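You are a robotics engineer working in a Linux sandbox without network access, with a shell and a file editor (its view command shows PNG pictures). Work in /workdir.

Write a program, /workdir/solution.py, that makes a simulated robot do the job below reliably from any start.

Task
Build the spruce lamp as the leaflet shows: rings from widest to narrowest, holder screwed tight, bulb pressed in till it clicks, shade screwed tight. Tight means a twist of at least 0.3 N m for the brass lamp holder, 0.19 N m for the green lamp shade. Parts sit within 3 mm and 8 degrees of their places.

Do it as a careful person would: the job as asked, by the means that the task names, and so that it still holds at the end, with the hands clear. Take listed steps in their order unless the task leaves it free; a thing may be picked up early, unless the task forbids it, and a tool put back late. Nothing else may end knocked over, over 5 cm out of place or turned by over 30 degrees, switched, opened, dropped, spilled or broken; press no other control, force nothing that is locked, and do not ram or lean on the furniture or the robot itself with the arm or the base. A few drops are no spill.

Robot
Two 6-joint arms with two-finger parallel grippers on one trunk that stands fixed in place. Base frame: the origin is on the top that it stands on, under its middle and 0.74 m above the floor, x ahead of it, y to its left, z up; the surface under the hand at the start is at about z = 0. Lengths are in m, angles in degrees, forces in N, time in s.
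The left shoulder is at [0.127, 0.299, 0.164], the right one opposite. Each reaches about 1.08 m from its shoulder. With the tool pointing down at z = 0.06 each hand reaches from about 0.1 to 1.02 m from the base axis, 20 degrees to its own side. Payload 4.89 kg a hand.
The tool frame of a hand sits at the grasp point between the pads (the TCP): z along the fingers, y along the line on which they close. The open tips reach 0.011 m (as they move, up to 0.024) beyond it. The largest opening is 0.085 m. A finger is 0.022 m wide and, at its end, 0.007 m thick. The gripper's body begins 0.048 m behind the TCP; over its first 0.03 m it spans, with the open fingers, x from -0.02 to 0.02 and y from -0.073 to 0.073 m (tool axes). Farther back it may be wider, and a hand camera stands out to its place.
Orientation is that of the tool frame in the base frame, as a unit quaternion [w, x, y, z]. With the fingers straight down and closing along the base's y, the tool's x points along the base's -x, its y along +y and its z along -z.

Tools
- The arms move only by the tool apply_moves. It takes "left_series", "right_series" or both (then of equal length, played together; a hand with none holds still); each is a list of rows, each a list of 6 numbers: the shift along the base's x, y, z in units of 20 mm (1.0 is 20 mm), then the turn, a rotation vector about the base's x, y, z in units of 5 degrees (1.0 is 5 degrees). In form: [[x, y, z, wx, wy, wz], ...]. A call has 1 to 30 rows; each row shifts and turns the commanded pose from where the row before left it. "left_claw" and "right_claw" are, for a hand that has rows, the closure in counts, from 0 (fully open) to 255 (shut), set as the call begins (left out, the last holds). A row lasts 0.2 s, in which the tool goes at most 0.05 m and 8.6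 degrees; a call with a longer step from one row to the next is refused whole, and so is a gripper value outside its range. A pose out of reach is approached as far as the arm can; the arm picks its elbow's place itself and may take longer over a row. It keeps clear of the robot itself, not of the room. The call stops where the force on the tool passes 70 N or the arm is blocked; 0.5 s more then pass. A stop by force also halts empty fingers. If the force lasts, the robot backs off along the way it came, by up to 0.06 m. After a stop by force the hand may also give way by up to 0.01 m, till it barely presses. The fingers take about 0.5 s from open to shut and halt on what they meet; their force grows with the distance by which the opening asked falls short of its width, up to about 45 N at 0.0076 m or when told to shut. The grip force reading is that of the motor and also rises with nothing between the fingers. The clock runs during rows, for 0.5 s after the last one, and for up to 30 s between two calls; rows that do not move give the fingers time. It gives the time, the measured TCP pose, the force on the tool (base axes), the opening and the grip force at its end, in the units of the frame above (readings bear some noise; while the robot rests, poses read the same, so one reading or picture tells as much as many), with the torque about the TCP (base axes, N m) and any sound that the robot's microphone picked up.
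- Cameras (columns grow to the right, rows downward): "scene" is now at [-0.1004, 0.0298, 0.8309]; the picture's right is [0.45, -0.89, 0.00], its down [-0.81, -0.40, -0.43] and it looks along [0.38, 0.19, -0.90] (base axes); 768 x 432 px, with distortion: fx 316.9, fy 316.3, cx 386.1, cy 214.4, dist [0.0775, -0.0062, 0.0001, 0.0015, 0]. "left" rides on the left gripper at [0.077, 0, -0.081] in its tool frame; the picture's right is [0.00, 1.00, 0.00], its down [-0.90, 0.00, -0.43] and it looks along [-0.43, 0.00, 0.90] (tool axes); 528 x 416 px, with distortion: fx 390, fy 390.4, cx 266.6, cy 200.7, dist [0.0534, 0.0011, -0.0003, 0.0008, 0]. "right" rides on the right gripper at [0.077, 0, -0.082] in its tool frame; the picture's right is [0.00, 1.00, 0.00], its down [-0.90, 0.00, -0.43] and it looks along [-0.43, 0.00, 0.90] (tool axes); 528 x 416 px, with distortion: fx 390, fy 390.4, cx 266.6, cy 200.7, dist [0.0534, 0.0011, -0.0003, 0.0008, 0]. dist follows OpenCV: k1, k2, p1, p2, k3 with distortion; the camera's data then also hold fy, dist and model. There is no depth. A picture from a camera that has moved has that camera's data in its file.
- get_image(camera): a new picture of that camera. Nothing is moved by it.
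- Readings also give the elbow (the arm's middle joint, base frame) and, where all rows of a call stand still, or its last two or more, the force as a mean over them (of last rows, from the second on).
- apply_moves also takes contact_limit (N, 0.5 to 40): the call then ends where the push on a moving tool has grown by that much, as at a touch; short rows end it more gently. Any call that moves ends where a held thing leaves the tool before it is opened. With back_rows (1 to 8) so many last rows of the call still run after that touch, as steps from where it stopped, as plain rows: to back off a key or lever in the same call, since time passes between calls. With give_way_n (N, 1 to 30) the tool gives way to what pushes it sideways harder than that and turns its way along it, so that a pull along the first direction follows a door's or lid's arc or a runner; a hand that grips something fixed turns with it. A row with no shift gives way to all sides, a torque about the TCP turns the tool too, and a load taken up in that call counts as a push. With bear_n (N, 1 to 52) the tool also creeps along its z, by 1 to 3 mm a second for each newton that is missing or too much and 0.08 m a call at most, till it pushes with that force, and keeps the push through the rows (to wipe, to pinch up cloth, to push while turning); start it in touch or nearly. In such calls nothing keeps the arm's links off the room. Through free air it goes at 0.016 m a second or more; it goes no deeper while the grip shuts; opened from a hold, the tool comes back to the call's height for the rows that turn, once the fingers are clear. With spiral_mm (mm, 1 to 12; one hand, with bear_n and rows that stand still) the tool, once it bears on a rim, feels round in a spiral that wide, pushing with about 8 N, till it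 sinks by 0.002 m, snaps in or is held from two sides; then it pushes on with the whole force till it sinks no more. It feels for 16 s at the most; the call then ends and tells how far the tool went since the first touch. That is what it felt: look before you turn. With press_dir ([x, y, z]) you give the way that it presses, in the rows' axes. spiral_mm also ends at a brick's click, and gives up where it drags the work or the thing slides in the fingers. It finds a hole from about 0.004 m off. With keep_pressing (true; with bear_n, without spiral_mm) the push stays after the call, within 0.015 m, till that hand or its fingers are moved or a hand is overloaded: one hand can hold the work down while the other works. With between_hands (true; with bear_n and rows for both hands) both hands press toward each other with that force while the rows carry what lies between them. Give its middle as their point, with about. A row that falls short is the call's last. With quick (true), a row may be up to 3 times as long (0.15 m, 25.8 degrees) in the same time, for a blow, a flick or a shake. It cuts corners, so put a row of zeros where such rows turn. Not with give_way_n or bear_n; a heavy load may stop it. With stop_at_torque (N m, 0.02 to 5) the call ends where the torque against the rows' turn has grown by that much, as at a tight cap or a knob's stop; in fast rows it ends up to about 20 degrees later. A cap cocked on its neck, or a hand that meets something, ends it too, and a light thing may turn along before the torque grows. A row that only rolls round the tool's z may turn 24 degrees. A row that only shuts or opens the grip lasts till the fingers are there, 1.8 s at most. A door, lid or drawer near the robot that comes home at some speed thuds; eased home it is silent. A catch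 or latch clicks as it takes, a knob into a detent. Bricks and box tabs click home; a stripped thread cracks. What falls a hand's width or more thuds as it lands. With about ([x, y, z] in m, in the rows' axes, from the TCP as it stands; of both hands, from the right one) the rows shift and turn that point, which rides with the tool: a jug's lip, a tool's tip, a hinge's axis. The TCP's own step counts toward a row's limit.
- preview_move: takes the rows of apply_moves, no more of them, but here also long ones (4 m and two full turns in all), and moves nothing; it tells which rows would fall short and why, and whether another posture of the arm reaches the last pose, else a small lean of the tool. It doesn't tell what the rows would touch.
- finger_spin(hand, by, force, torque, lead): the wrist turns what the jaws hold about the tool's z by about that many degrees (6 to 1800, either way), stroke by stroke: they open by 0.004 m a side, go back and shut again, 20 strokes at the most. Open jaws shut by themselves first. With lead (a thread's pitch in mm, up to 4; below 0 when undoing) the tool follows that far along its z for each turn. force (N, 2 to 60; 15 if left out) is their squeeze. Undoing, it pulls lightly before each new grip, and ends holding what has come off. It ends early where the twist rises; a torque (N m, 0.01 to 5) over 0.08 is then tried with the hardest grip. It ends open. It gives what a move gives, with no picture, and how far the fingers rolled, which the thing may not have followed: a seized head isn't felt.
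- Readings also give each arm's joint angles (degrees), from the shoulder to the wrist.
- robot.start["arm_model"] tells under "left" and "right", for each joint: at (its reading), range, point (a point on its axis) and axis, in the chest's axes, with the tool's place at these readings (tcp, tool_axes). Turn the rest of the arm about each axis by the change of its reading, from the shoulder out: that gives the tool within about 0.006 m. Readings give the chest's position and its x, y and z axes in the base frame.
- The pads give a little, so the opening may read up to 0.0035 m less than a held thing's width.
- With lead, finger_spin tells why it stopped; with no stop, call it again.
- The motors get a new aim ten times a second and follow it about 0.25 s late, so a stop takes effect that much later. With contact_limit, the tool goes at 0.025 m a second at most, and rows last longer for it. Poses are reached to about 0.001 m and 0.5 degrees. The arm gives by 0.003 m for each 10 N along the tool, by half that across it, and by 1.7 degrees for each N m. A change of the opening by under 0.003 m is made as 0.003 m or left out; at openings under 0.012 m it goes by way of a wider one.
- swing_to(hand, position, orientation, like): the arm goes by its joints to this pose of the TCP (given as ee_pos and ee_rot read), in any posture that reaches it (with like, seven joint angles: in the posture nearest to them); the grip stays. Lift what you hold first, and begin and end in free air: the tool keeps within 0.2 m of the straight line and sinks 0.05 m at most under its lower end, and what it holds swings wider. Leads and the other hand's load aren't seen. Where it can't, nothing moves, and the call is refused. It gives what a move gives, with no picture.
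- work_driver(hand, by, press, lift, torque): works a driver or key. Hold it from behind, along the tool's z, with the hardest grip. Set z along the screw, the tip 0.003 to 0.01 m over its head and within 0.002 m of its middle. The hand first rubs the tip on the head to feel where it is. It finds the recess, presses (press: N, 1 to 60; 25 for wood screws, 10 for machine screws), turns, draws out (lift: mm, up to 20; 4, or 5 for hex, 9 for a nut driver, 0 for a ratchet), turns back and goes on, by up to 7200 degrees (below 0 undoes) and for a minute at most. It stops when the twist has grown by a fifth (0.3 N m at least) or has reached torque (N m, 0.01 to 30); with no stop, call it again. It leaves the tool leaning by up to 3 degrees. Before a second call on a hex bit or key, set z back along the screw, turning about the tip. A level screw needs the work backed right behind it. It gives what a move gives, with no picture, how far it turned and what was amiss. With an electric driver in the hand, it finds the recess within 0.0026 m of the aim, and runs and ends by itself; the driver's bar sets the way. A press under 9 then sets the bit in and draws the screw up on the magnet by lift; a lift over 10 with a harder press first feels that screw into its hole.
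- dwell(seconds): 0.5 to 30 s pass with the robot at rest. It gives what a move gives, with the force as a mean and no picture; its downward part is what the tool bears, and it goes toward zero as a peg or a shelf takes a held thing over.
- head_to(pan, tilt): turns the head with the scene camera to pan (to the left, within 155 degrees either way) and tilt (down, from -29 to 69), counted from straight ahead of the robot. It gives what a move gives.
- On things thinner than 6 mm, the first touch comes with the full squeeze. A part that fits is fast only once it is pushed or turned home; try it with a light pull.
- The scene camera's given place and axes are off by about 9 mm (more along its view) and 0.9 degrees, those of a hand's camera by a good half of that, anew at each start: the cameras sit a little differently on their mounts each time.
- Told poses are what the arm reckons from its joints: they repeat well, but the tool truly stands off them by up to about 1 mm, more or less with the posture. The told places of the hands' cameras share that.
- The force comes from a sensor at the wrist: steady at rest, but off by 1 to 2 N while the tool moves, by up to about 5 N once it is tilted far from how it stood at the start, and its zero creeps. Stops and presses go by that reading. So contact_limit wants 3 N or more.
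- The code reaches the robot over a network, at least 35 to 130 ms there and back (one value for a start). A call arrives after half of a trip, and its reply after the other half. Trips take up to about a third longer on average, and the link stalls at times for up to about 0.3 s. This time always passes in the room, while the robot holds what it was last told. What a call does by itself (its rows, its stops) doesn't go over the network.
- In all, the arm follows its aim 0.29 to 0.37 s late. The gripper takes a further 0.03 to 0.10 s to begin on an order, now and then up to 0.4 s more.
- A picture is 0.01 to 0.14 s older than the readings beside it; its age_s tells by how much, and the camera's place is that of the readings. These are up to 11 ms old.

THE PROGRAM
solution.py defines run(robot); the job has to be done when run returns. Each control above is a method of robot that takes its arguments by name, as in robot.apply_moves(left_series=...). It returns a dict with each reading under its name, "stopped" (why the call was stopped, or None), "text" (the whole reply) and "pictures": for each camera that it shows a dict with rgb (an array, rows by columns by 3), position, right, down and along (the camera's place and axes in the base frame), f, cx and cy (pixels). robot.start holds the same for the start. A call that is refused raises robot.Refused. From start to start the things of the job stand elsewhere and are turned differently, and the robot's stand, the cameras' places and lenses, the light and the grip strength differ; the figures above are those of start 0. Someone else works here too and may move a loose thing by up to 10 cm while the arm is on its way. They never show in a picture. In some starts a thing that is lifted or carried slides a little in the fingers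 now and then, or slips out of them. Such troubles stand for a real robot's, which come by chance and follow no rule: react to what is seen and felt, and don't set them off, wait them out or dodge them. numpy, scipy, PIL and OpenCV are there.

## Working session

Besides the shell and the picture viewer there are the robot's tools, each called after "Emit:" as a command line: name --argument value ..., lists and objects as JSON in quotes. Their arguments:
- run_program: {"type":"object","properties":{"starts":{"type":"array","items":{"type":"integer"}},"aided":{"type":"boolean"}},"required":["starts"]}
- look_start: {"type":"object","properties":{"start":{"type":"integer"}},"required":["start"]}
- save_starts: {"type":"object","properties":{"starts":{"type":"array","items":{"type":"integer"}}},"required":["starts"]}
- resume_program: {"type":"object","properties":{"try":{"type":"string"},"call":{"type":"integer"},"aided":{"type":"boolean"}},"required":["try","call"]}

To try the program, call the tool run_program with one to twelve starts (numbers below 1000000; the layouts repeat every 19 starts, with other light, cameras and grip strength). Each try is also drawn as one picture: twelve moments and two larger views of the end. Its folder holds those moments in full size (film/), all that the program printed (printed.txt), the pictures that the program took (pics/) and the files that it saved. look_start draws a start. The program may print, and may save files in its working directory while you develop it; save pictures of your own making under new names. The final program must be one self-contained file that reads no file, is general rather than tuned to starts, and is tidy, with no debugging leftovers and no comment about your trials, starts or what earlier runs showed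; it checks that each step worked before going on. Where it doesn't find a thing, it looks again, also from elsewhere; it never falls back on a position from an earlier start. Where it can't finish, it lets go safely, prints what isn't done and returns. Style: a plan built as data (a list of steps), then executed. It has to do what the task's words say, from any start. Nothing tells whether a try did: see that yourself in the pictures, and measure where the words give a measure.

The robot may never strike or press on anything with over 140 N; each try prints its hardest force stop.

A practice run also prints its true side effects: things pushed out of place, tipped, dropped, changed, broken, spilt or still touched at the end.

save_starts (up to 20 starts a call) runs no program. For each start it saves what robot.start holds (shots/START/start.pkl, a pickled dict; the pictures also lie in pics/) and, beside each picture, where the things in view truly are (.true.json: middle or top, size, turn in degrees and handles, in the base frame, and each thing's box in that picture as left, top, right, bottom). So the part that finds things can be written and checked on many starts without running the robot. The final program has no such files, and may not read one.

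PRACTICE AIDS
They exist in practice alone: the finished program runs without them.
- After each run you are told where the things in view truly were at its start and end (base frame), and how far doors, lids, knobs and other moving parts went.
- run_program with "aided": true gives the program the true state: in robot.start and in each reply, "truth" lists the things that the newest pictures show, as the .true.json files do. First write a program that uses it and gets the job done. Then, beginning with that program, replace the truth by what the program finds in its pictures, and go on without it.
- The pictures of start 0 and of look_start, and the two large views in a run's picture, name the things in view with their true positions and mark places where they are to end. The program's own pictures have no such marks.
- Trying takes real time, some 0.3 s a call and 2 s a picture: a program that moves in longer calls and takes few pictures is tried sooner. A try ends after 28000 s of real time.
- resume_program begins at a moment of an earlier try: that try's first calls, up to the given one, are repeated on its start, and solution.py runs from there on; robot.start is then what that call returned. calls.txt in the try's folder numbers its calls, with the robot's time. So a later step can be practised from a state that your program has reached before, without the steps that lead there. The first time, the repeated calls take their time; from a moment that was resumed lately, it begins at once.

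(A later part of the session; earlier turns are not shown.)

```bash
cd /workdir && cat src/g_*.py src/h_*.py src/i_*.py src/j_*.py
```

```text
# ----------------------------------------------------------------------------- the bench

TABLE = Box(pose(-Z), (3, 3, 1))
UNSEEN_ROOM = Box(pose([0, 0, 0]), (3, 3, 0.27))
SURVEY_HEIGHT = 0.32
NEAR_TOUR = [(0.27, -0.02, 180), (0.06, -0.03, 180), (-0.13, -0.03, 180), (-0.12, -0.04, -90),
             (-0.28, -0.02, 0), (-0.09, -0.03, 0), (0.1, -0.02, 0), (0.1, -0.02, -90)]
WIDE_TOUR = [(0.3, -0.08, -90), (0.42, -0.08, -45), (0.32, 0.04, 0), (0.34, 0.14, 90), (0.16, 0.1, 90),
             (0.0, 0.04, 90), (-0.2, 0.02, 90), (-0.26, -0.06, 135), (-0.28, -0.14, 180), (-0.3, -0.14, -90)]


class Cell:
    """The robot and what it has seen of the bench."""

    def __init__(self, robot):
        self.robot, self.readings = robot, robot.start
        self.arms = {hand: Arm(self, hand) for hand in SIDE}
        self.resting_balls = {hand: np.vstack(arm_balls(hand, arm.joints)) for hand, arm in self.arms.items()}
        self.board = self.foot = self.leaflet = self.post = None
        self.views, self.loose, self.built, self.failed_grasps = [], {}, [], []
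        self.sounds = ""

    def on_post(self, height):
        return np.r_[self.post, height]

    def lamp_top(self):
        return max([POST_TOP] + [kind.seat + kind.shape.half for kind in self.built])

    def fixtures(self):
        """The table, the board, the leaflet, the foot in its jig and the lamp as far as it is built."""
        board = Box(shifted(self.board, -BOARD_TOP * Z), (*np.divide(BOARD_SIZE, 2), BOARD_TOP))
        foot = Box(shifted(self.foot, -FOOT_TOP * Z), (0.055, 0.055, FOOT_TOP))
        lamp = [Cylinder(self.on_post(kind.seat), Z, kind.shape.radius, kind.shape.half) for kind in self.built]
        return [TABLE, board, self.leaflet, foot, Cylinder(self.on_post(0), Z, 0.005, POST_TOP), *lamp]

    def solids(self, without=None):
        """All that the hands keep off; what lies farther from the board than has been searched counts as cluttered."""
        if self.post is None:
            return [UNSEEN_ROOM]
        beyond = [Box(self.board @ pose([u, v, 0]), (1, 1, 0.11)) for u, v in ((1.55, 0), (-1.55, 0), (0, 1.4), (0, -1.4))]
        return self.fixtures() + beyond + [thing.solid for shape, thing in self.loose.items() if shape is not without]

    def use(self, hand):
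        """Parks the other arm and returns this one."""
        other = self.arms[OTHER[hand]]
        other.park()
        self.resting_balls = {name: np.vstack(arm_balls(name, PARKED[name])) for name in SIDE}
        return self.arms[hand]

    def tour(self, stops):
        """Pictures of the left hand's camera from these places and headings over the board."""
        arm, views = self.use("left"), []
        arm.set_opening(FULL_OPENING)
        for u, v, yaw in stops:
            poses = arm.route(self.board @ pose([u, v, SURVEY_HEIGHT - BOARD_TOP], pointing_down(yaw)))
            if poses:
                arm.go(*poses)
                views.append(arm.look())
        return views

    def spot_board(self):
        """Finds the board roughly with the scene camera."""
        view = View(self.robot.get_image(camera="scene")["pictures"]["scene"])
        view.develop(np.eye(4), white_balance([view]))
        self.board = find_rectangle([view], [0.35, 0, BOARD_TOP], 1.6, MAT_SIZE, ("green", "wood"), 0.004)

    def survey(self, wide=False):
        """Looks over the whole bench, calibrating the left hand's camera on the way, and finds all that is on it."""
        arm = self.arms["left"]
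        views = self.tour(NEAR_TOUR + WIDE_TOUR * wide)
        gains = white_balance(views)
        fault, features = calibrate([view.develop(np.eye(4), gains) for view in views[:len(NEAR_TOUR)]])
        arm.camera_fault, arm.camera_gains = fault, gains
        self.views = [view.develop(fault, gains) for view in views]
        self.board = find_rectangle(views, self.board[:3, 3], 0.8, MAT_SIZE, ("green", "wood"), 0.0015)
        self.foot = find_rectangle(views, self.board[:3, 3] + (FOOT_TOP - BOARD_TOP) * Z, 0.5, FOOT_SIZE,
                                   ("wood", "green"), 0.0015)
        self.leaflet, self.post = find_leaflet(views, features, self.board), self.foot[:2, 3]
        self.sight_lamp(views_of_point(views, self.on_post(POST_TOP)), 0.003)
        lamp = Cylinder(self.on_post(0), Z, 0.012, 0.22)
        wanted = [kind.shape for kind in KIT if kind not in self.built] + [STAND]
        self.loose = find_parts(views, self.board, self.fixtures() + [lamp], wanted, 0.25 * wide)

    def sight_lamp(self, views, doubt):
        """Measures anew where the lamp's axis is, from the post's end or the holder; returns how well they fit."""
        shape, height = (HOLDER.shape, HOLDER.seat) if HOLDER in self.built else (POST_END, POST_TOP - POST_END.half)
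        top = fit(Sighting(shape, self.on_post(height), Z), views, shift=(doubt, doubt, 0.0005), tilt=0.01)
        if top.score > GOOD_SCORE:
            self.post = top.centre[:2]
        return top.score


# ----------------------------------------------------------------------------- choosing grasps

PAD_HALF_WIDTH, PAD_LENGTH = 0.011, 0.034
RELEASE_MARGIN = 0.014
STANDOFF = 0.08


@dataclass
class Grip:
    """A part in the fingers: its kind, where it is in the tool frame, and the width at which it is held."""

    kind: Kind
    thing: Sighting
    width: float

    def tool_pose(self, centre, yaw, tilt=0):
        """The tool's pose that puts the part's middle at a point, with its axis this far from upright."""
        axes = pointing_down(yaw)
        axis = axes @ self.thing.axis
        axes = turn(np.cross(axis, Z) + 1e-9 * Y, angle_between(axis, Z) - tilt) @ axes
        return pose(centre - axes @ self.thing.centre, axes)


@dataclass
class Goal:
    """Where a part is lowered: its middle goes from `entry` straight down to between two heights."""

    entry: np.ndarray
    lowest: float
    highest: float
    tilt: float = 0.0


@dataclass
class Grasp:
    """A way to take a part: with which hand, the tool's pose, the opening on the way in, and the grip it gives."""

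    hand: str
    place: np.ndarray
    opening: float
    grip: Grip


def backed_off(T, distance):
    return shifted(T, -distance * T[:3, 2])


def goal_on_lamp(cell, kind):
    entry = cell.on_post(cell.lamp_top() + kind.shape.half + 0.006)
    if kind in RINGS:
        return Goal(entry, kind.seat + 0.0015, max(kind.seat + 0.004, POST_TOP - 0.016))
    return Goal(entry, kind.seat + (0.001 if kind is BULB else 0.003), kind.seat + 0.005)


def goals_on_board(cell, kind):
    """Free places in good reach of the left hand, for the part as near upright as will do; the bulb is laid flat."""
    spots = plane_grid(cell.board, 0.48, 0.16, 0.02).reshape(-1, 3)
    others = cell.solids(without=kind.shape)[2:]
    room = np.minimum(np.min([solid.distance(spots) for solid in others], axis=0), 0.09)
    reach = np.linalg.norm((spots - SHOULDER["left"])[:, :2], axis=1)
    spot = spots[np.argmax(room - 0.1 * np.abs(reach - 0.36) - (reach < 0.26))]
    for tilt in (90,) if kind is BULB else (0, 25, 50, 70, 90):
        rest = BOARD_TOP + (kind.shape.corners @ [np.sin(np.radians(tilt)), -np.cos(np.radians(tilt))]).max()
        yield Goal(np.r_[spot[:2], rest + 0.03], rest, rest + 0.004, tilt)


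def ways_down(arm, grip, goal):
    """Headings of the hand with which a part can be lowered to a goal, each with the height at which it is let go."""
    solids = arm.cell.solids(without=grip.kind.shape)
    balls = np.vstack([hand_balls(grip.width), hand_balls(grip.width + RELEASE_MARGIN)])
    heights = np.arange(goal.lowest, goal.highest + 0.001, 0.002)
    entries = [(yaw, grip.tool_pose(goal.entry, yaw, goal.tilt)) for yaw in range(0, 360, 15)]
    postures = [(joints_for(arm.hand, T), yaw, T) for yaw, T in entries]
    postures = [entry for entry in postures if entry[0] is not None and abs(entry[0][5]) < 150]
    for joints, yaw, T in sorted(postures, key=lambda entry: np.abs(entry[0] - arm.joints).sum()
                                 + 3 * abs(entry[0][4] - 90) + 0.5 * abs(entry[0][5])):
        ends = [shifted(T, (height - goal.entry[2]) * Z) for height in heights]
        free = np.flatnonzero(clearance(np.array([carried(end, balls) for end in ends]), solids) > 0.0015)
        if free.size and all(arm.fits(joints_for(arm.hand, place), balls, solids, 0.0015) for place in
                             (T, shifted(T, 0.03 * Z), ends[free[0]], backed_off(ends[free[0]], 0.06))):
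            yield yaw, heights[free[0]]


def grasp_directions(kind, thing):
    """Tool axes that suit a part, each with a cost, the width held and the line along which the pads touch."""
    level = unit(np.cross(thing.axis, Z) + 1e-9 * X)
    line = thing.centre + np.linspace(*kind.band, 17)[:, None] * thing.axis
    for around in range(0, 360, 15):
        across = turn(thing.axis, around) @ level
        for pitch in range(-130, 131, 10):
            z = turn(across, pitch) @ -thing.axis
            cost = 0.5 * (pitch != 0) + abs(pitch) / 60 + 0.5 * (pitch < -25)
            yield np.c_[np.cross(across, z), across, z], cost, kind.width, line
        for y in (thing.axis, -thing.axis) if kind is BULB else ():
            end = thing.centre + np.linspace(-0.004, 0.004, 17)[:, None] * across
            yield np.c_[np.cross(y, across), y, across], 5, 2 * kind.shape.half, end


def place_fingers(axes, width, line, thing, solids):
    """The best depth, sideways offset and opening for one direction of the tool: (cost, pose, opening) or None."""
    tip = tip_reach(width)
    spots = np.array([[x, 0, tip - bite] for bite in (0.003, 0.005, 0.007, 0.01, 0.014)
                      for x in (0, 0.003, -0.003, 0.006, -0.006)])
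    origins = line.mean(0) - spots @ axes.T
    touch = (line - origins[:, None]) @ axes
    covered = ((np.abs(touch[..., 0]) < PAD_HALF_WIDTH - 0.0015) & (touch[..., 2] < tip - 0.001)
               & (touch[..., 2] > tip - PAD_LENGTH)).mean(1)
    costs = 2 * np.maximum(0.75 - covered, 0) + 40 * np.abs(spots[:, 0]) + 0.1 * ramp(tip - spots[:, 2], 0.01, 0)

    def gaps(balls, others, lift=0.0):
        return clearance(carried(pose(lift * Z, axes), balls) + np.c_[origins, 0 * costs][:, None], others)

    closed, best = gaps(hand_balls(width), solids), None
    for spare, extra in ((0.016, 0), (0.01, 0.3), (0.006, 0.7)):
        balls = hand_balls(width + spare)
        swept = np.vstack([balls] + [balls[::3] - [0, 0, back, 0] for back in (0.012, 0.03, 0.055)])
        total = costs + extra + 0.8 * ramp(gaps(balls, solids, 0.006), 0.008, 0.002)
        total[np.minimum(closed, gaps(swept, solids + [thing.solid])) < 0.002] = np.inf
        k = total.argmin()
        if total[k] < (best[0] if best else np.inf):
            best = total[k], pose(origins[k], axes), width + spare
        if best and best[0] < costs.min() + 0.3:
            break
    return best


def grasps(cell, hand, kind):
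    """The grasps that a hand can make of a loose part, the best first."""
    arm, thing = cell.arms[hand], cell.loose[kind.shape]
    solids = cell.solids(without=kind.shape)
    near = [solid for solid in solids if solid.distance(thing.centre) < 0.2]
    queue = []
    for axes, cost, width, line in grasp_directions(kind, thing):
        lean = angle_between(axes[:, 2], -Z)
        joints = joints_for(hand, pose(thing.centre, axes)) if lean < 66 else None
        if joints is not None:
            tried = sum(angle_between(axes[:, 0], other[:3, 0]) < 25 for other in cell.failed_grasps)
            queue.append((cost + (lean / 40) ** 2 + tried + abs(joints[5]) / 1000, len(queue), axes, width, line, None))
    heapq.heapify(queue)
    while queue:
        cost, number, axes, width, line, placed = heapq.heappop(queue)
        if placed:
            place, opening = placed
            yield cost, Grasp(hand, place, opening, Grip(kind, thing.moved(np.linalg.inv(place)), width))
            continue
        balls = hand_balls(width + 0.016)
        if arm.fits(joints_for(hand, backed_off(pose(thing.centre, axes), STANDOFF)), balls, solids, 0.003):
            best = place_fingers(axes, width, line, thing, near)
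            if best and all(arm.fits(joints_for(hand, T), balls, [TABLE], -1) for T in
                            (best[1], backed_off(best[1], STANDOFF), shifted(best[1], 0.06 * Z))):
                heapq.heappush(queue, (cost + best[0], number, axes, width, line, best[1:]))


def serves(cell, grasp, goal):
    return any(ways_down(cell.arms[grasp.hand], grasp.grip, goal))


def grasp_for_mounting(cell, kind):
    """A grasp from which the left hand can put a part on the lamp, or None."""
    good = (grasp for cost, grasp in islice(grasps(cell, "left", kind), 40) if cost < 4.5)
    return next((grasp for grasp in good if serves(cell, grasp, goal_on_lamp(cell, kind))), None)


def grasp_for_moving(cell, kind):
    """A grasp with which either hand can bring a part into a better place or turn it over."""
    ranked = sorted([(cost + 0.5 * (hand == "right"), grasp) for hand in SIDE
                     for cost, grasp in islice(grasps(cell, hand, kind), 25)], key=lambda entry: entry[0])
    for goal in goals_on_board(cell, kind):
        for _, grasp in ranked:
            if serves(cell, grasp, goal):
                return grasp
    raise Setback(f"no hand can get at the {kind.name}")


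# ----------------------------------------------------------------------------- handling the parts

TOUCH = 6.0
DOWNWARD = [0, 0, -1]


def check_loose_parts(cell, view, kind):
    """Makes sure that the parts in a picture still lie where they were found; the one to take must be among them."""
    for shape, thing in cell.loose.items():
        if shape is kind.shape or view.sees(thing.rims[:, :3]).all() and np.linalg.norm(thing.centre - view.eye) < 0.25:
            again = fit(thing, [view], shift=0.002, tilt=5)
            hidden = shape is not kind.shape and any(solid.distance(np.linspace(view.eye, thing.centre, 40)[:-1]).min()
                                                     < shape.radius for solid in cell.solids(shape)[2:])
            if not hidden and (again.score < 0.3 or np.linalg.norm(again.centre - thing.centre) > 0.005):
                raise Setback("a part is no longer where it was seen")


def measure_grip(arm, view):
    """Finds the held part in a picture and notes how it sits in the fingers.

    One picture says little about depth, so a part is taken to have slid only downward unless that fits much worse.
    """
    believed = arm.held.thing.moved(view.tool)

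    def refit(slide, swing, shift, tilt):
        trial = Sighting(believed.shape, believed.centre - slide * Z, turn(view.tool[:3, 1], swing) @ believed.axis)
        return fit(trial, [view], (0.005, 0.003, 0.002, 0.0015, 0.001, 0.001), shift, tilt, held=True)

    slid = [refit(slide, 0, (0.0004, 0.0004, 0.002), 1.5) for slide in (0, 0.004, 0.008)]
    swung = [refit(slide, swing, 0.004, 20) for slide in (0, 0.006) for swing in (0, 15, -15)]
    best = max([(thing.score + bonus, k, thing) for k, (thing, bonus) in
                enumerate(zip(slid + swung, [0.08, 0.06, 0.06] + [0] * 6))])[2]
    if best.score < GOOD_SCORE - 0.1:
        raise Setback(f"the {arm.held.kind.name} is not seen in the fingers")
    arm.held.thing = best.moved(np.linalg.inv(view.tool))


def close_on(arm, kind, width):
    arm.set_opening(0)
    if abs(arm.opening + 0.0008 - width) > 0.003:
        raise Setback(f"the fingers closed to {arm.opening:.4f} m, which is not the {kind.name}'s width")


def pick(cell, grasp):
    """Takes a loose part and lifts it; returns the arm that holds it."""
    arm, kind = cell.use(grasp.hand), grasp.grip.kind
    cell.failed_grasps.append(grasp.place)
    arm.set_opening(grasp.opening)
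    arm.travel(backed_off(grasp.place, STANDOFF))
    if grasp.hand == "left":
        check_loose_parts(cell, arm.look(), kind)
    arm.go(grasp.place, step=0.005, contact_limit=TOUCH)
    close_on(arm, kind, grasp.grip.width)
    arm.held = Grip(kind, cell.loose.pop(kind.shape).moved(np.linalg.inv(arm.pose)), grasp.grip.width)
    arm.held.thing.centre[1] = 0
    arm.go(shifted(grasp.place, 0.06 * Z), step=0.015)
    if grasp.hand == "left":
        measure_grip(arm, arm.look())
    cell.failed_grasps.clear()
    return arm


def release(arm):
    arm.let_go(arm.held.width + RELEASE_MARGIN)
    arm.go(backed_off(arm.aim, 0.06), step=0.015)


def set_down(arm):
    """Puts the held part on a free place of the board."""
    for goal in goals_on_board(arm.cell, arm.held.kind):
        for yaw, height in ways_down(arm, arm.held, goal):
            entry = arm.held.tool_pose(goal.entry, yaw, goal.tilt)
            poses = arm.route(entry)
            if poses:
                arm.go(*poses)
                arm.follow([shifted(entry, (height - 0.001 - goal.entry[2]) * Z)], step=0.003, contact_limit=TOUCH)
                return release(arm)
    raise Setback(f"there is no place to put the {arm.held.kind.name} down")


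def sweep_clear(cell, thing):
    """Rolls a low part away from the board's edge between the open fingers."""
    arm, opening = cell.use("left"), 2 * thing.shape.radius + 0.016
    away = unit(np.cross(thing.axis, Z))
    away *= np.sign(np.subtract(*cell.fixtures()[1].distance(thing.centre + 0.005 * np.array([away, -away]))))
    arm.set_opening(opening)
    for y in (away, -away):
        start = pose(np.r_[thing.centre[:2], BOARD_TOP + 0.002 + tip_reach(opening)], np.c_[np.cross(y, -Z), y, -Z])
        end = shifted(start, 0.022 * away)
        if all(arm.fits(joints_for("left", T), arm.balls, cell.solids(thing.shape), 0.001) for T in (start, end)):
            arm.travel(backed_off(start, STANDOFF))
            arm.go(start, end, shifted(end, -0.004 * away), step=0.004, contact_limit=TOUCH)
            arm.go(backed_off(arm.aim, STANDOFF))
            return True
    return False


def fetch(cell, kind):
    """Gets a part into the left hand, fit for mounting; one that lies awkwardly is first moved or turned over."""
    for _ in range(4):
        if kind.shape not in cell.loose:
            cell.survey(wide=True)
        if kind.shape not in cell.loose:
            raise Setback(f"the {kind.name} is not found")
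        thing, grasp = cell.loose[kind.shape], grasp_for_mounting(cell, kind)
        if grasp:
            return pick(cell, grasp)
        by_edge = kind is BULB and thing.centre[2] < BOARD_TOP and clearance(thing.rims, cell.fixtures()[1:2]) < 0.016
        if not (by_edge and sweep_clear(cell, thing)):
            set_down(pick(cell, grasp_for_moving(cell, kind)))
        cell.survey()
    raise Setback(f"the {kind.name} does not come to lie well")


def look_past_part(arm, axes):
    """Takes a picture that shows both the held part and the top of the lamp."""
    cell = arm.cell
    for distance in (0.13, 0.16, 0.2, 0.25):
        in_sight = np.array([0.077, 0, -0.08]) + distance * turn(Y, -13) @ Z
        T = pose(cell.on_post(min(cell.lamp_top(), HOLDER.seat + HOLDER.shape.half)) - axes @ in_sight, axes)
        poses = arm.fits(joints_for(arm.hand, T), arm.balls, cell.solids(), 0.012) and arm.route(T)
        if poses:
            arm.go(*poses)
            view = arm.look()
            if cell.sight_lamp([view], 0.001) < GOOD_SCORE - 0.1:
                raise Setback("the top of the lamp is not where it was")
            return measure_grip(arm, view)


def lower_onto_lamp(arm):
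    """Lines the held part up over the lamp and lowers it as far as it goes by itself or the hand has room."""
    cell, grip = arm.cell, arm.held
    goal = goal_on_lamp(cell, grip.kind)

    def plan():
        for yaw, height in ways_down(arm, grip, goal):
            return grip.tool_pose(cell.on_post(goal.entry[2]), yaw), height
        raise Setback(f"the {grip.kind.name} sits too awkwardly in the fingers")

    def height_now():
        return apply(arm.pose, grip.thing.centre)[2]

    look_past_part(arm, plan()[0][:3, :3])
    arm.travel(shifted(plan()[0], 0.02 * Z))
    measure_grip(arm, arm.look())
    entry, height = plan()
    if np.linalg.norm(difference(arm.aim, entry)[1]) > 10:
        arm.travel(shifted(entry, 0.02 * Z))
    arm.go(entry, step=0.01)
    way = goal.entry[2] - height
    steps = [shifted(entry, -depth * Z) for depth in [*np.arange(0.002, min(way, 0.013), 0.002), way]]
    if arm.follow(steps, step=0.004, contact_limit=TOUCH) and height_now() > goal.highest + 0.002:
        arm.send([STILL] * 2, bear_n=8, spiral_mm=4, press_dir=DOWNWARD)
    if height_now() > goal.highest + 0.002:
        raise Setback(f"the {grip.kind.name} catches {height_now() - goal.highest:.3f} m short of its place")


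def press_till_click(arm):
    """Pushes down in small steps till the click is heard, and takes the push off again."""
    start, rest = arm.aim, arm.reading("force")[2]
    for _ in range(20):
        if clicked(arm.cell) or arm.reading("force")[2] - rest > 46:
            break
        arm.send([row(-0.001 * Z), STILL])
    arm.go(start)


def clicked(cell):
    return "snap" in cell.sounds or "click" in cell.sounds


def look_down_on_lamp(cell):
    """Brings the left hand, pointing down, over the lamp and takes a picture."""
    arm = cell.use("left")
    places = [pose(cell.on_post(cell.lamp_top() + 0.07), pointing_down(yaw)) for yaw in range(0, 360, 15)]
    for T in sorted(places, key=lambda T: np.linalg.norm(difference(arm.aim, T)[1])):
        joints = joints_for("left", T)
        if arm.fits(joints, arm.balls, cell.solids(), 0.01) and abs(joints[5] - arm.joints[5]) < 200:
            arm.travel(T)
            return arm.look()
    raise Setback("the hand cannot get over the lamp")


def sight_on_lamp(cell, kind, view):
    """Where a part sits on the lamp, or None if it is not seen there."""
    trials = [Sighting(kind.shape, cell.on_post(kind.seat + rise), Z) for rise in (0, 0.0045)]
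    thing = max([fit(trial, [view], shift=(0.0005, 0.0005, 0.003), tilt=1) for trial in trials],
                key=lambda thing: thing.score)
    return thing if thing.score > GOOD_SCORE and abs(thing.centre[2] - kind.seat - 0.002) < 0.006 else None


def is_on_lamp(cell, kind):
    """Looks whether a part sits on the lamp, and keeps the list of built parts up to date."""
    if kind not in cell.built:
        cell.built.append(kind)
    view = look_down_on_lamp(cell)
    if kind in RINGS:
        there = abs(stack_top(view, cell.post) - kind.seat - kind.shape.half) < 0.004
    else:
        there = sight_on_lamp(cell, kind, view) is not None
    if not there:
        cell.built.remove(kind)
    return there


# ----------------------------------------------------------------------------- the steps


def get_ready(cell):
    """Raises both hands, then finds the board and everything on it."""
    for arm in cell.arms.values():
        arm.go(shifted(arm.aim, max(0.35 - arm.aim[2, 3], 0) * Z))
    cell.spot_board()
    cell.survey()


def put_on(cell, kind):
    """Puts a part on the lamp; the bulb is pushed home before it is let go."""
    if kind.shape not in cell.loose and is_on_lamp(cell, kind):
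        return
    arm = fetch(cell, kind)
    cell.sounds = ""
    lower_onto_lamp(arm)
    if kind is BULB:
        press_till_click(arm)
    release(arm)
    if not is_on_lamp(cell, kind):
        raise Setback(f"the {kind.name} is not seen in its place")


def press_home(cell):
    """Presses the bulb with the finger tips, unless it has clicked already."""
    if not clicked(cell):
        arm = cell.arms["left"]
        look_down_on_lamp(cell)
        arm.set_opening(0)
        touching = pose(cell.on_post(cell.lamp_top() + tip_reach(0)), arm.aim[:3, :3])
        arm.follow([touching], step=0.003, contact_limit=TOUCH)
        press_till_click(arm)
        arm.go(backed_off(arm.aim, 0.05))
    if not clicked(cell):
        raise Setback("the bulb does not click")


def free_rolls(arm, T, opening):
    """The widest range of the wrist's last joint, from its greater end, in which the hand is free at a pose."""
    joints, rolls = joints_for(arm.hand, T), np.arange(165, -166, -15)
    free = [arm.fits(np.r_[joints[:5], roll], hand_balls(opening), arm.cell.solids(), -0.002) for roll in rolls]
    runs = ndimage.label(free)[0]
    rolls = rolls[runs == np.bincount(runs, free).argmax()]
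    if not any(free) or len(rolls) < 4:
        raise Setback("the hand has no room to turn over the lamp")
    return rolls[0], rolls[-1]


def roll_rows(degrees, pace):
    count = int(abs(degrees) / pace) + 1
    return [row(spin=degrees / count * Z)] * count


def twist_on_hand(arm):
    """The torque against screwing in, as a mean of a few readings."""
    readings = [arm.reading("ft_torque")[2]]
    for _ in range(3):
        arm.send([STILL])
        readings.append(arm.reading("ft_torque")[2])
    return np.mean(readings)


def turn_stroke(arm, last, slack, wanted):
    """Turns the held part till the wrist is at `last`: briskly while it runs free, then in small steps.

    Returns whether the twist has reached what is wanted.
    """
    free_steps = 0 if arm.reading("ft_torque")[2] - slack > 0.1 else 12
    while arm.joints[5] > last + 3:
        if free_steps >= 12:
            arm.send(roll_rows(last - arm.joints[5], 12), bear_n=3, stop_at_torque=0.12)
            free_steps = 0
            continue
        arm.send([row(spin=-3 * Z)])
        twist = arm.reading("ft_torque")[2] - slack
        if twist > wanted and twist_on_hand(arm) - slack > wanted:
            return True
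        free_steps = free_steps + 1 if twist < 0.08 else 0
    return False


def screw_tight(cell, kind, twist):
    """Screws a part down in strokes of the wrist, to half as much again as the twist asked."""
    arm, opening = cell.use("left"), kind.width + RELEASE_MARGIN
    arm.set_opening(opening)
    if not is_on_lamp(cell, kind):
        raise Setback(f"the {kind.name} is not seen on the lamp")
    centre = cell.on_post(kind.seat + kind.band[0] + (0.008 if kind is SHADE else 0.002) + tip_reach(kind.width))
    first, last = free_rolls(arm, pose(centre, arm.aim[:3, :3]), opening)
    slack, tight = twist_on_hand(arm), False
    for _ in range(int(1800 / (first - last)) + 2):
        arm.send(roll_rows(first - arm.joints[5], 22) + [STILL])
        arm.go(pose(centre, pointing_down(np.degrees(np.arctan2(-arm.aim[1, 0], -arm.aim[0, 0])))),
               step=0.005, contact_limit=TOUCH)
        close_on(arm, kind, kind.width)
        tight = turn_stroke(arm, last, slack, 1.5 * twist)
        arm.set_opening(opening)
        if tight:
            break
    thing = sight_on_lamp(cell, kind, look_down_on_lamp(cell))
    if not tight or thing is None or thing.centre[2] > kind.seat + 0.003:
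        raise Setback(f"the {kind.name} is not screwed down")


def stand_clear(cell):
    for arm in cell.arms.values():
        arm.park()


def make_safe(cell):
    """Puts down what is held, opens the fingers and lifts both hands clear."""
    for arm in cell.arms.values():
        if not arm.held and arm.opening < FULL_OPENING - 0.015:
            arm.set_opening(arm.opening + 0.012 * (arm.reading("grasp_force") > 5))
        if arm.pose[2, 3] < 0.25:
            arm.follow([shifted(arm.aim, (0.26 - arm.aim[2, 3]) * Z)], step=0.02)
        if arm.held:
            set_down(arm)


# ----------------------------------------------------------------------------- the plan

ATTEMPTS = 6
PLAN = [
    ("find the parts", get_ready),
    *[(f"put {ring.name} on the post", put_on, ring) for ring in RINGS],
    ("put the holder on the post", put_on, HOLDER),
    ("screw the holder tight", screw_tight, HOLDER, 0.3),
    ("put the bulb in the holder", put_on, BULB),
    ("press the bulb in till it clicks", press_home),
    ("put the shade on the holder", put_on, SHADE),
    ("screw the shade tight", screw_tight, SHADE, 0.19),
    ("take the hands away", stand_clear),
]


def carry_out(cell, name, action, *arguments):
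    """Does one step. After a setback it makes things safe, looks over the bench again and tries anew."""
    for attempt in range(ATTEMPTS):
        try:
            if attempt:
                make_safe(cell)
            if attempt and cell.post is not None:
                cell.survey()
            action(cell, *arguments)
            return True
        except (Setback, cell.robot.Refused) as trouble:
            print(f"{name}: {trouble}")
    return False


def run(robot):
    cell = Cell(robot)
    for number, step in enumerate(PLAN):
        if not carry_out(cell, *step):
            print("Not done:", "; ".join(name for name, *_ in PLAN[number:]))
            try:
                make_safe(cell)
                stand_clear(cell)
            except (Setback, robot.Refused) as trouble:
                print(f"while clearing the hands: {trouble}")
            return
    print("The lamp is built.")
```

```bash
cd /workdir && cat dev/hooks.py dev/replay.py dev/tplan.py dev/tparts.py dev/data.py; ls -la runs/015_start2 runs/013_start5 shots/0 pics | head -80
```

```text
# ---- dev hooks
import sys, pickle, time, functools
_LOG = open('log.txt', 'w', buffering=1); _C = []; _VIEWS = []
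np.set_printoptions(suppress=True, precision=1, linewidth=200)
def _log(*a):
    print(f"{_C[0].readings.get('clock', 0):6.1f}", *a, file=_LOG)
_print = print
def print(*a, **k):
    _print(*a, **k)
    if 'file' not in k: _log('PRINT', *a)
_init = Cell.__init__
def _cinit(self, robot):
    _C.append(self); self.truth = {}; _init(self, robot)
    get = robot.get_image
    class Proxy:
        def __getattr__(s, n): return getattr(robot, n)
        def get_image(s, camera):
            r = get(camera=camera); self.now = {}
            for t in r.get('truth') or []:
                if 'size' in t:
                    n = t['name']; k = min(RINGS, key=lambda k: abs(k.width - t['size'][0])) if 'ring' in n else {'holder': HOLDER, 'bulb': BULB, 'shade': SHADE, 'foot': 'foot'}.get(n.split()[-1])
                    self.truth[k] = self.now[k] = t
            self.picture = r['pictures'][camera]
            return r
    self.robot = Proxy()
Cell.__init__ = _cinit
def _err(k, thing):
    t = _C[0].truth.get(k)
    return f"tilt {angle_between(thing.axis, Z):.1f} score {thing.score:.2f}" + (f" err {(thing.centre - t['centre']) * 1000} true tilt {t['tilt']}" if t else f" at {thing.centre * 1000}")
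_look = Arm.look
def _alook(self):
    v = _look(self); c = _C[0]; h = self.held
    _VIEWS.append(dict(by=sys._getframe(1).f_code.co_name, pic={k: a for k, a in c.picture.items() if k != 'rgb'}, tool=v.tool, opening=v.opening, blockers=v.blockers, fault=self.camera_fault, gains=self.camera_gains,
                       post=c.post, built=[k.name for k in c.built], held=h and (h.kind.name, h.thing.centre, h.thing.axis), truth={getattr(k, 'name', k): t for k, t in c.now.items()},
                       board=c.board, foot=c.foot, leaflet=c.leaflet and (c.leaflet.place, c.leaflet.half), loose={k.name: (c.loose[k.shape].centre, c.loose[k.shape].axis) for k in KIT if k.shape in c.loose}, clock=c.readings.get('clock')))
    pickle.dump(_VIEWS, open('views.pkl', 'wb')); v.number = len(_VIEWS) - 1
    return v
Arm.look = _alook
def _after(owner, name, report):
    f = getattr(owner, name) if owner else globals()[name]
    @functools.wraps(f)
    def g(*a, **k):
        r = f(*a, **k); s = report(r, *a, **k)
        if s: _log(name, s)
        return r
    setattr(owner, name, g) if owner else globals().__setitem__(name, g)
def _post(c): return f"post {(c.post - c.truth['foot']['centre'][:2]) * 1000 if 'foot' in c.truth else c.post * 1000}"
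_after(Cell, 'survey', lambda r, c, **k: f"#{len(_VIEWS) - 1} fault {c.arms['left'].camera_fault[:3, 3] * 1000} " + ''.join(f"\n         {k.name} {_err(k, c.loose[k.shape]) if k.shape in c.loose else 'MISSING'}" for k in KIT if k not in c.built))
_after(Cell, 'sight_lamp', lambda r, c, *a: f"#{len(_VIEWS) - 1} {r:.2f} {_post(c)}")
_after(None, 'measure_grip', lambda r, arm, v: f"#{v.number} {arm.held.kind.name} in hand {arm.held.thing.centre * 1000} {np.degrees(arm.held.thing.axis[:2])} " + _err(arm.held.kind, arm.held.thing.moved(v.tool)))
_after(None, 'stack_top', lambda r, v, p: f"#{v.number} {r:.4f}")
_after(None, 'sight_on_lamp', lambda r, c, k, v: f"#{v.number} {k.name} " + (f"z {r.centre[2]:.4f} " + _err(k, r) if r else 'NONE'))
_after(None, 'twist_on_hand', lambda r, arm: f"{r:.3f} roll {arm.joints[5]:.0f} z {arm.pose[2, 3]:.4f}")
def _grasp(g, *a): return f"{g.hand} {g.grip.kind.name} lean {angle_between(g.place[:3, 2], -Z):.0f} in hand {g.grip.thing.centre * 1000} {np.degrees(g.grip.thing.axis[:2])} spare {(g.opening - g.grip.width) * 1000:.0f}" if g else 'none'
_after(None, 'grasp_for_mounting', _grasp); _after(None, 'grasp_for_moving', _grasp)
_after(None, 'lower_onto_lamp', lambda r, arm: f"z {apply(arm.pose, arm.held.thing.centre)[2]:.4f} F {arm.reading('force')}")
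def _sent(r, arm, rows, **k):
    h = arm.cell.readings.get('heard')
    if r or h or 'spiral_mm' in k or 'bear_n' in k or (255 in k.values() and arm.pose[2, 3] < 0.12):
        return f"{sys._getframe(2).f_code.co_name} {list(k)} {str(r or '')[:60]} {h or ''} p {arm.pose[:3, 3] * 1000} roll {arm.joints[5]:.0f} F {arm.reading('force')} Tz {arm.reading('ft_torque')[2]} w {arm.opening}" + (' | ' + ' '.join(l for l in arm.cell.readings['text'].split('\n') if len(l) > 70) if 'spiral_mm' in k else '')
_after(Arm, 'send', _sent)
from data import *
globals().update(load('abcdefghi'))
np.set_printoptions(suppress=True,precision=1,linewidth=200)
NAME={k.name:k for k in KIT}
def entries(run):
    E=pickle.load(open(f'/workdir/runs/{run}/views.pkl','rb'))
    files=sorted(glob.glob(f'/workdir/runs/{run}/pics/*_left.json')+glob.glob(f'/workdir/runs/{run}/pics/*_right.json'))
    P=[(f,np.array(json.load(open(f))['position'])) for f in files]; k=0
    for i,e in enumerate(E):
        for j in range(k,len(P)):
            if np.abs(P[j][1]-e['pic']['position']).max()<2e-4 and not os.path.basename(P[j][0]).startswith('000'): e['file']=P[j][0][:-4]+'png'; k=j+1; break
        e['n']=i; e['run']=run
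    return E
def view(e,fault=None,gains=None):
    v=View(dict(e['pic'],rgb=cv2.imread(e['file'])[...,::-1].copy()),e['tool'],e['opening'],e['blockers'])
    gains=e['gains'] if gains is None else gains
    return v.develop(e['fault'] if fault is None else fault,white_balance([v]) if gains is None else gains)
def draw(v,things,size=130,scale=2,held=True,centre=None):
    c=v.project(things[0].centre if centre is None else centre); l,t=np.round(c-size/2).astype(int)
    M=np.array([[scale,0,(-l+0.5)*scale-0.5],[0,scale,(-t+0.5)*scale-0.5]],float)
    im=cv2.warpAffine(v.rgb,M,(int(round(size*scale)),)*2,flags=cv2.INTER_CUBIC)
    for th,col in zip(things,[(255,0,0),(0,0,255),(255,0,255)]):
        ev=edge_evidence(v,th,0.0015,held)
        if ev is None: continue
        for p in v.project(ev[0])@M[:,:2].T+M[:,2]: cv2.circle(im,tuple((p*16).round().astype(int)),16,col,-1,cv2.LINE_AA,4)
    return im
def sheet(tiles,cols,out='/workdir/m.png'):
    tiles=list(tiles)+[tiles[0]*0]*(-len(tiles)%cols)
    cv2.imwrite(out,np.vstack([np.hstack(tiles[i:i+cols]) for i in range(0,len(tiles),cols)])[...,::-1])
def held(e): return Sighting(NAME[e['held'][0]].shape,*e['held'][1:]).moved(e['tool'])
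from data import *
globals().update(load('abcdefgh'))
import vis
np.set_printoptions(suppress=True,precision=3,linewidth=200)
D=pickle.load(open('dev/set1.pkl','rb'))
class R: pass
def mkcell(lay):
    e=D[lay]; r=R(); r.start=pickle.load(open(f'shots/{lay}/start.pkl','rb')); c=Cell(r)
    c.resting_balls={n:np.vstack(arm_balls(n,PARKED[n])) for n in SIDE}
    c.board,c.foot,c.leaflet,c.post=e['board'],e['foot'],Box(*e['leaflet']),e['post'][:2]
    if 'loose' not in e:
        V=[View(p,v.tool,v.opening,v.blockers) for p in e['pics'][:8] for v in [vis.mkview(p)]]; g=white_balance(V); [v.develop(e['fault'],g) for v in V]
        f=find_parts(V,c.board,c.fixtures(),[k.shape for k in KIT]+[STAND]); e['loose']=[(f[s].centre,f[s].axis) for s in [k.shape for k in KIT]+[STAND]]
        pickle.dump(D,open('dev/set1.pkl','wb'))
    c.loose={s:Sighting(s,*a) for s,a in zip([k.shape for k in KIT]+[STAND],e['loose'])}
    return c
if __name__=='__main__':
  for lay in [int(a) for a in sys.argv[1:]] or [l for l in D if l not in (2,3,15)]:
    c=mkcell(lay); s=f'{lay}: '
    for k in KIT:
        t0=time.time()
        try:
            g,goal=choose_grasp(c,k); th=g.grip.thing
            s+=f"| {g.hand[0]}{'*' if goal else ''} t{angle_between(c.loose[k.shape].axis,Z):.0f} l{angle_between(g.place[:3,2],-Z):.0f} p{np.degrees(np.arctan2(th.axis[0],-th.axis[2])):.0f} x{th.centre[0]*1000:.0f} b{(tip_reach(g.grip.width)-th.centre[2])*1000:.0f} o{(g.opening-g.grip.width)*1000:.0f} {time.time()-t0:.0f}s "
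        except Setback as e: s+=f'| {e} '
        del c.loose[k.shape]; c.built.append(k)
    print(s)
from vis import *
D=pickle.load(open('dev/set1.pkl','rb'))
tiles=[]
for lay in [int(a) for a in sys.argv[1:]] or [l for l in D if l not in (2,3,15)]:
    e=D[lay]; V=views_of(e,8); t0=time.time()
    fx=[Box(*e['leaflet']),Box(e['foot'],(0.054,0.054,0.2)),Box(pose(-Z),(3,3,1)),Box(shifted(e['board'],-0.006*Z),(0.3,0.13,0.006))]
    found=find_parts(V,e['board'],fx,[k.shape for k in KIT]+[STAND]); T={kind_of(*k):t for k,t in {**truth(lay),**e['truth']}.items()}
    s=f'{lay} {time.time()-t0:.0f}s '
    for k in KIT:
        f=found.get(k.shape); t=T.get(k)
        if f is None: s+=f'| {k.name} MISSING '; continue
        tiles.append(draw(views_of_point(V,f.centre)[0],[f],90,1.6))
        s+=f"| {f.score:.2f} "+(f"{np.linalg.norm(f.centre-t['centre'])*1000:.1f} {angle_between(f.axis,Z):.0f}/{t['tilt']} " if t else f'? {angle_between(f.axis,Z):.0f} ')
    f=found.get(STAND); print(s,'stand',f and (apply(np.linalg.inv(e['board']),f.centre).round(3),round(f.score,2)))
sheet(tiles,9)
import glob,json,pickle,os,re,sys,time
def load(*names):
    g={}
    exec(''.join(open('/workdir/src/'+f).read() for f in sorted(os.listdir('/workdir/src')) if f[0] in names[0]),g)
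    return g
def pictures(folder,cam='left'):
    import cv2,numpy as np
    out=[]
    for f in sorted(glob.glob(f'{folder}/pics/*_{cam}.json')):
        p=json.load(open(f)); p['rgb']=cv2.imread(f[:-4]+'png')[...,::-1].copy(); p['file']=f[:-4]+'png'; out.append(p)
    return out
def truth(layout):
    seen={}
    L=[t for c in ['scene','left','right'] for t in json.load(open(f'/workdir/shots/{layout}/pics/000_{c}.true.json'))['things']]
    for f in glob.glob(f'/workdir/runs/01[014]_start{layout}/log.pkl'):
        L+=[t for e in pickle.load(open(f,'rb'))['log'] for t in e['truth']]
    for t in L:
        if 'size' in t: seen[(t['name'],t['size'][0])]=t
    return seen
pics:
total 8
drwxr-xr-x 2 agent agent 4096 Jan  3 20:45 .
drwxr-xr-x 8 agent agent 4096 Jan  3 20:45 ..

runs/013_start5:
total 1572
drwxr-xr-x  2 agent agent    4096 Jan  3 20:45 .
drwxr-xr-x 42 agent agent    4096 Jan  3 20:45 ..
-rw-r--r--  1 agent agent    1570 Jan  1  1970 calls.txt
-rw-r--r--  1 agent agent 1561033 Jan  1  1970 film.png
-rw-r--r--  1 agent agent     221 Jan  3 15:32 log.txt
-rw-r--r--  1 agent agent     559 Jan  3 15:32 printed.txt
-rw-r--r--  1 agent agent   20835 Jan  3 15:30 solution.py

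runs/015_start2:
total 1788
drwxr-xr-x  2 agent agent    4096 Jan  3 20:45 .
drwxr-xr-x 42 agent agent    4096 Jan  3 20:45 ..
-rw-r--r--  1 agent agent    4717 Jan  1  1970 calls.txt
-rw-r--r--  1 agent agent 1522697 Jan  1  1970 film.png
-rw-r--r--  1 agent agent    6785 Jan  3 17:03 log.txt
-rw-r--r--  1 agent agent    1026 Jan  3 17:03 printed.txt
-rw-r--r--  1 agent agent   78143 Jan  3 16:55 solution.py
-rw-r--r--  1 agent agent  196452 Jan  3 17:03 views.pkl

shots/0:
total 2276
drwxr-xr-x  3 agent agent    4096 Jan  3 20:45 .
drwxr-xr-x 21 agent agent    4096 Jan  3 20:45 ..
drwxr-xr-x  2 agent agent    4096 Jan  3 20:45 pics
-rw-r--r--  1 agent agent 2318247 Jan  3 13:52 start.pkl
```

```bash
cd /workdir && ls shots/0/pics | head; du -sh runs shots; df -h /workdir | tail -1; nproc; for s in 2 4; do echo "=== $s"; cut -c1-210 runs/015_start$s/log.txt | grep -v '^         ' | head -60; done
```

```text
000_left.json
000_left.png
000_left.true.json
000_right.json
000_right.png
000_right.true.json
000_scene.json
000_scene.png
000_scene.true.json
223M	runs
64M	shots
/dev/vda        252G  1.7G   80G   3% /
2
=== 2
  31.4 sight_lamp #7 0.71 post [1.  0.5]
  31.4 survey #7 fault [-0.5  2.2  2.2] 
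  31.4 grasp_for_mounting left ring 1 lean 0 in hand [ 0.  -0.  14.3] [-0. -0.] spare 16
  55.4 send set_opening ['left_claw']   p [340.9 405.   34.3] roll 4 F [-0.6  0.3  1.7] Tz -0.01 w 0.0566
  57.3 measure_grip #9 ring 1 in hand [-0.3 -0.1 14.7] [-0.7  0.2] tilt 0.7 score 0.65 err [ 0.1  0.1 -0.2] true tilt 0
  59.7 sight_lamp #10 0.79 post [0.7 0.5]
  59.7 measure_grip #10 ring 1 in hand [-0.4  0.  14.5] [-1.   0.1] tilt 0.5 score 0.65 err [0.1 0.7 0.4] true tilt 1
  61.3 measure_grip #11 ring 1 in hand [-0.6  0.1 14.2] [-1.  -0.2] tilt 0.3 score 0.74 err [ 0.7  0.7 -0.2] true tilt 1
  68.4 lower_onto_lamp z 0.0834 F [-0.6  0.  -0.1]
  72.6 stack_top #12 0.0540
  72.6 PRINT put ring 1 on the post: the ring 1 is not seen in its place
  99.7 sight_lamp #20 0.00 post [ -9.6 174.7]
  99.7 survey #20 fault [-0.3  2.5  2. ] 
  99.7 grasp_for_mounting left ring 1 lean 10 in hand [-0.   0.   9.3] [9.9 0. ] spare 16
 116.0 PRINT put ring 1 on the post: a part is no longer where it was seen
 143.6 sight_lamp #29 0.00 post [-10.2 174.1]
 143.6 survey #29 fault [-0.2  2.1  2. ] 
 143.6 grasp_for_mounting left ring 1 lean 10 in hand [ 0.  -0.   9.3] [9.9 0. ] spare 16
 168.2 send follow ['contact_limit'] stopped in row 12 (left hand): the force on the tool changed  p [256.3 269.1  81. ] roll 20 F [ 1.4 -0.2  1.2] Tz -0.05 w 0.0752
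 168.2 PRINT put ring 1 on the post: the left hand stopped on its way: stopped in row 12 (left hand): the force on the tool changed by as much as was asked; the commanded pose now lies on the row's line, as far
 197.2 sight_lamp #38 0.00 post [-11.9 171.6]
 197.2 survey #38 fault [-0.4  2.   2.6] 
 197.2 grasp_for_mounting left ring 1 lean 9 in hand [-0.  -0.   9.3] [ 9.9 -0. ] spare 16
 212.9 PRINT put ring 1 on the post: a part is no longer where it was seen
 239.9 sight_lamp #47 0.00 post [-10.3 173.1]
 239.9 survey #47 fault [-0.5  2.3  2. ] 
 239.9 grasp_for_mounting left ring 1 lean 10 in hand [0.  0.  9.3] [ 9.9 -0. ] spare 16
 258.6 send follow ['contact_limit'] stopped in row 10 (left hand): the force on the tool changed  p [254.1 273.1  93.5] roll 45 F [1.  0.  1.8] Tz -0.01 w 0.0752
 258.6 PRINT put ring 1 on the post: the left hand stopped on its way: stopped in row 10 (left hand): the force on the tool changed by as much as was asked; the commanded pose now lies on the row's line, as far
 288.2 sight_lamp #56 0.00 post [-10.2 172.7]
 288.2 survey #56 fault [-0.7  2.2  2.5] 
 288.2 grasp_for_mounting left ring 1 lean 10 in hand [ 0.  -0.   9.3] [ 9.9 -0. ] spare 16
 303.1 PRINT put ring 1 on the post: a part is no longer where it was seen
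 303.1 PRINT Not done: put ring 1 on the post; put ring 2 on the post; put ring 3 on the post; put ring 4 on the post; put ring 5 on the post; put ring 6 on the post; put the holder on the post; screw the holde
=== 4
  29.9 sight_lamp #7 0.70 post [-0.1 -0.3]
  29.9 survey #7 fault [ 0.5  0.1 -0.9] 
  29.9 grasp_for_mounting left ring 1 lean 0 in hand [ 0.   0.  14.3] [ 0. -0.] spare 16
  53.5 send set_opening ['left_claw']   p [564.  332.4  35.1] roll -5 F [0.6 0.3 0.8] Tz 0.01 w 0.0589
  55.1 measure_grip #9 ring 1 in hand [ 0.1  0.1 15.7] [-0.8  0.6] tilt 0.9 score 0.59 err [ 0.3  0.2 -1.1] true tilt 0
  58.0 sight_lamp #10 0.77 post [0.2 0.2]
  58.0 measure_grip #10 ring 1 in hand [ 0.2  0.3 15.1] [-0.8  0.5] tilt 0.1 score 0.56 err [ 0.5  0.3 -0.1] true tilt 1
  59.5 measure_grip #11 ring 1 in hand [ 0.2  0.  15.1] [-1.1  0.2] tilt 0.4 score 0.59 err [ 0.4  0.1 -0.1] true tilt 1
  66.2 lower_onto_lamp z 0.0837 F [-0.1  0.2 -0.2]
  70.2 stack_top #12 0.0495
  70.2 grasp_for_mounting left ring 2 lean 0 in hand [ 0.  -0.  15.6] [-0. -0.] spare 16
  79.7 send set_opening ['left_claw']   p [155.3 124.8  36. ] roll 2 F [-1.6  2.9  6.5] Tz -0.07 w 0.0508
  81.3 measure_grip #14 ring 2 in hand [ 0.   0.1 15.7] [-0.2 -0. ] tilt 0.4 score 0.64 err [ 0.1 -0.1  0.9] true tilt 0
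  84.8 sight_lamp #15 0.82 post [-0.4  0.1]
  84.8 measure_grip #15 ring 2 in hand [ 0.   0.2 16.1] [-0.7 -0.3] tilt 0.6 score 0.53 err [ 0.5  0.  -0. ] true tilt 1
  86.4 measure_grip #16 ring 2 in hand [ 0.   0.5 15.6] [-0.7  0.1] tilt 0.4 score 0.56 err [ 0.4 -0.   0.2] true tilt 1
  93.3 lower_onto_lamp z 0.0835 F [ 0.2  0.2 -0.4]
  97.3 stack_top #17 0.0690
  97.3 grasp_for_mounting left ring 3 lean 0 in hand [ 0.   0.  16.8] [0. 0.] spare 16
 106.6 send set_opening ['left_claw']   p [423.1 381.5  37.2] roll 3 F [0.  0.1 0.6] Tz 0.0 w 0.0459
 108.3 measure_grip #19 ring 3 in hand [-0.  0. 17.] [-0.1  0.1] tilt 0.4 score 0.66 err [0.  0.4 0.5] true tilt 0
 110.7 sight_lamp #20 0.79 post [-0.3  0.3]
 110.7 measure_grip #20 ring 3 in hand [ 0.  -0.  17.2] [-0.3  0.3] tilt 0.3 score 0.61 err [-0.3  0.3  0.1] true tilt 0
 112.2 measure_grip #21 ring 3 in hand [ 0.   0.1 16.5] [-0.4  0.5] tilt 0.3 score 0.71 err [0.2 0.3 0.2] true tilt 1
 119.3 lower_onto_lamp z 0.0814 F [-0.5  0.3  0.3]
 123.5 stack_top #22 0.0840
 123.5 grasp_for_mounting left ring 4 lean 10 in hand [-3.   0.  17.7] [9.9 0. ] spare 16
 132.3 send set_opening ['left_claw']   p [253.7 314.5  38.5] roll -20 F [ 1.2 -0.5  0.6] Tz 0.01 w 0.0389
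 133.9 measure_grip #24 ring 4 in hand [-2.8  0.1 19.1] [ 9.7 -0.4] tilt 0.6 score 0.45 err [-0.2  0.6 -1. ] true tilt 0
 137.2 sight_lamp #25 0.79 post [ 0.2 -0.1]
 137.2 measure_grip #25 ring 4 in hand [-2.6  0.2 18.8] [ 8.6 -0.7] tilt 0.8 score 0.63 err [ 0.8 -0.2 -0.7] true tilt 0
 138.7 measure_grip #26 ring 4 in hand [-2.5  0.2 18.5] [ 8.7 -0.8] tilt 0.3 score 0.56 err [ 0.5 -0.3 -0.4] true tilt 1
 145.1 lower_onto_lamp z 0.0915 F [1.  0.1 0.2]
 149.3 stack_top #27 0.0990
 149.3 grasp_for_mounting left ring 5 lean 7 in hand [ 0.   0.  16.4] [-0.  0.] spare 16
 160.0 send set_opening ['left_claw']   p [ 61.9 119.2  37.6] roll -58 F [-0.1  0.3  0.3] Tz 0.02 w 0.0327
 161.8 measure_grip #29 ring 5 in hand [-0.1  0.1 16.8] [-6.   3.4] tilt 0.2 score 0.57 err [-0.   0.   0.8] true tilt 1
 164.6 sight_lamp #30 0.76 post [-0.3  0.4]
 164.6 measure_grip #30 ring 5 in hand [-0.1 -0.2 17.2] [-5.8  3.2] tilt 0.3 score 0.52 err [0.  0.5 0.3] true tilt 1
 166.1 measure_grip #31 ring 5 in hand [-0.2  0.  16.9] [-5.9  3.4] tilt 0.2 score 0.46 err [-0.3 -0.1  1. ] true tilt 1
 171.8 lower_onto_lamp z 0.1099 F [-0.2  0.2  0.2]
 175.6 stack_top #32 0.1160
 175.6 grasp_for_mounting left ring 6 lean 6 in hand [-0.  0. 19.] [-0.  0.] spare 16
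 184.8 send set_opening ['left_claw']   p [482.  352.2  40.3] roll -2 F [0.5 0.7 0.4] Tz 0.01 w 0.0265
 186.4 PRINT put ring 6 on the post: the ring 6 is not seen in the fingers
 194.2 send follow ['contact_limit'] stopped in row 12 (left hand): the force on the tool changed  p [418.9 408.3  41.3] roll -5 F [0.5 0.2 0.3] Tz 0.02 w 0.0265
 221.9 sight_lamp #42 0.00 post [-173.2    9.4]
 221.9 survey #42 fault [ 0.2 -0.2 -1. ] 
 221.9 grasp_for_mounting left ring 6 lean 0 in hand [-0.  0. 19.] [0. 0.] spare 16
 239.6 send set_opening ['left_claw']   p [420.9 408.5  39.4] roll 19 F [0.2 0.3 0.4] Tz 0.01 w 0.0265
 241.4 measure_grip #44 ring 6 in hand [ 0.2  0.  19.6] [-0.4  0.4] tilt 0.6 score 0.70 err [ 0.8  0.5 -0.9] true tilt 1
 244.4 sight_lamp #45 0.04 post [-173.2    9.4]
 244.4 PRINT put ring 6 on the post: the top of the lamp is not where it was
 252.4 send follow ['contact_limit'] stopped in row 12 (left hand): the force on the tool changed  p [418.7 408.1  39.4] roll 25 F [0.1 0.7 0.4] Tz 0.01 w 0.0265
 280.8 sight_lamp #53 0.00 post [-173.2    9.2]
 280.8 survey #53 fault [ 0.1 -0.1 -0.6] 
 280.8 grasp_for_mounting left ring 6 lean 7 in hand [ 0.  0. 19.] [-0.  0.] spare 16
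 299.1 send set_opening ['left_claw']   p [415.4 408.   40.8] roll 1 F [-0.2  0.1  0.6] Tz 0.02 w 0.0
 299.1 PRINT put ring 6 on the post: the fingers closed to 0.0000 m, which is not the ring 6's width
 328.3 sight_lamp #62 0.00 post [-173.2    9.3]
```

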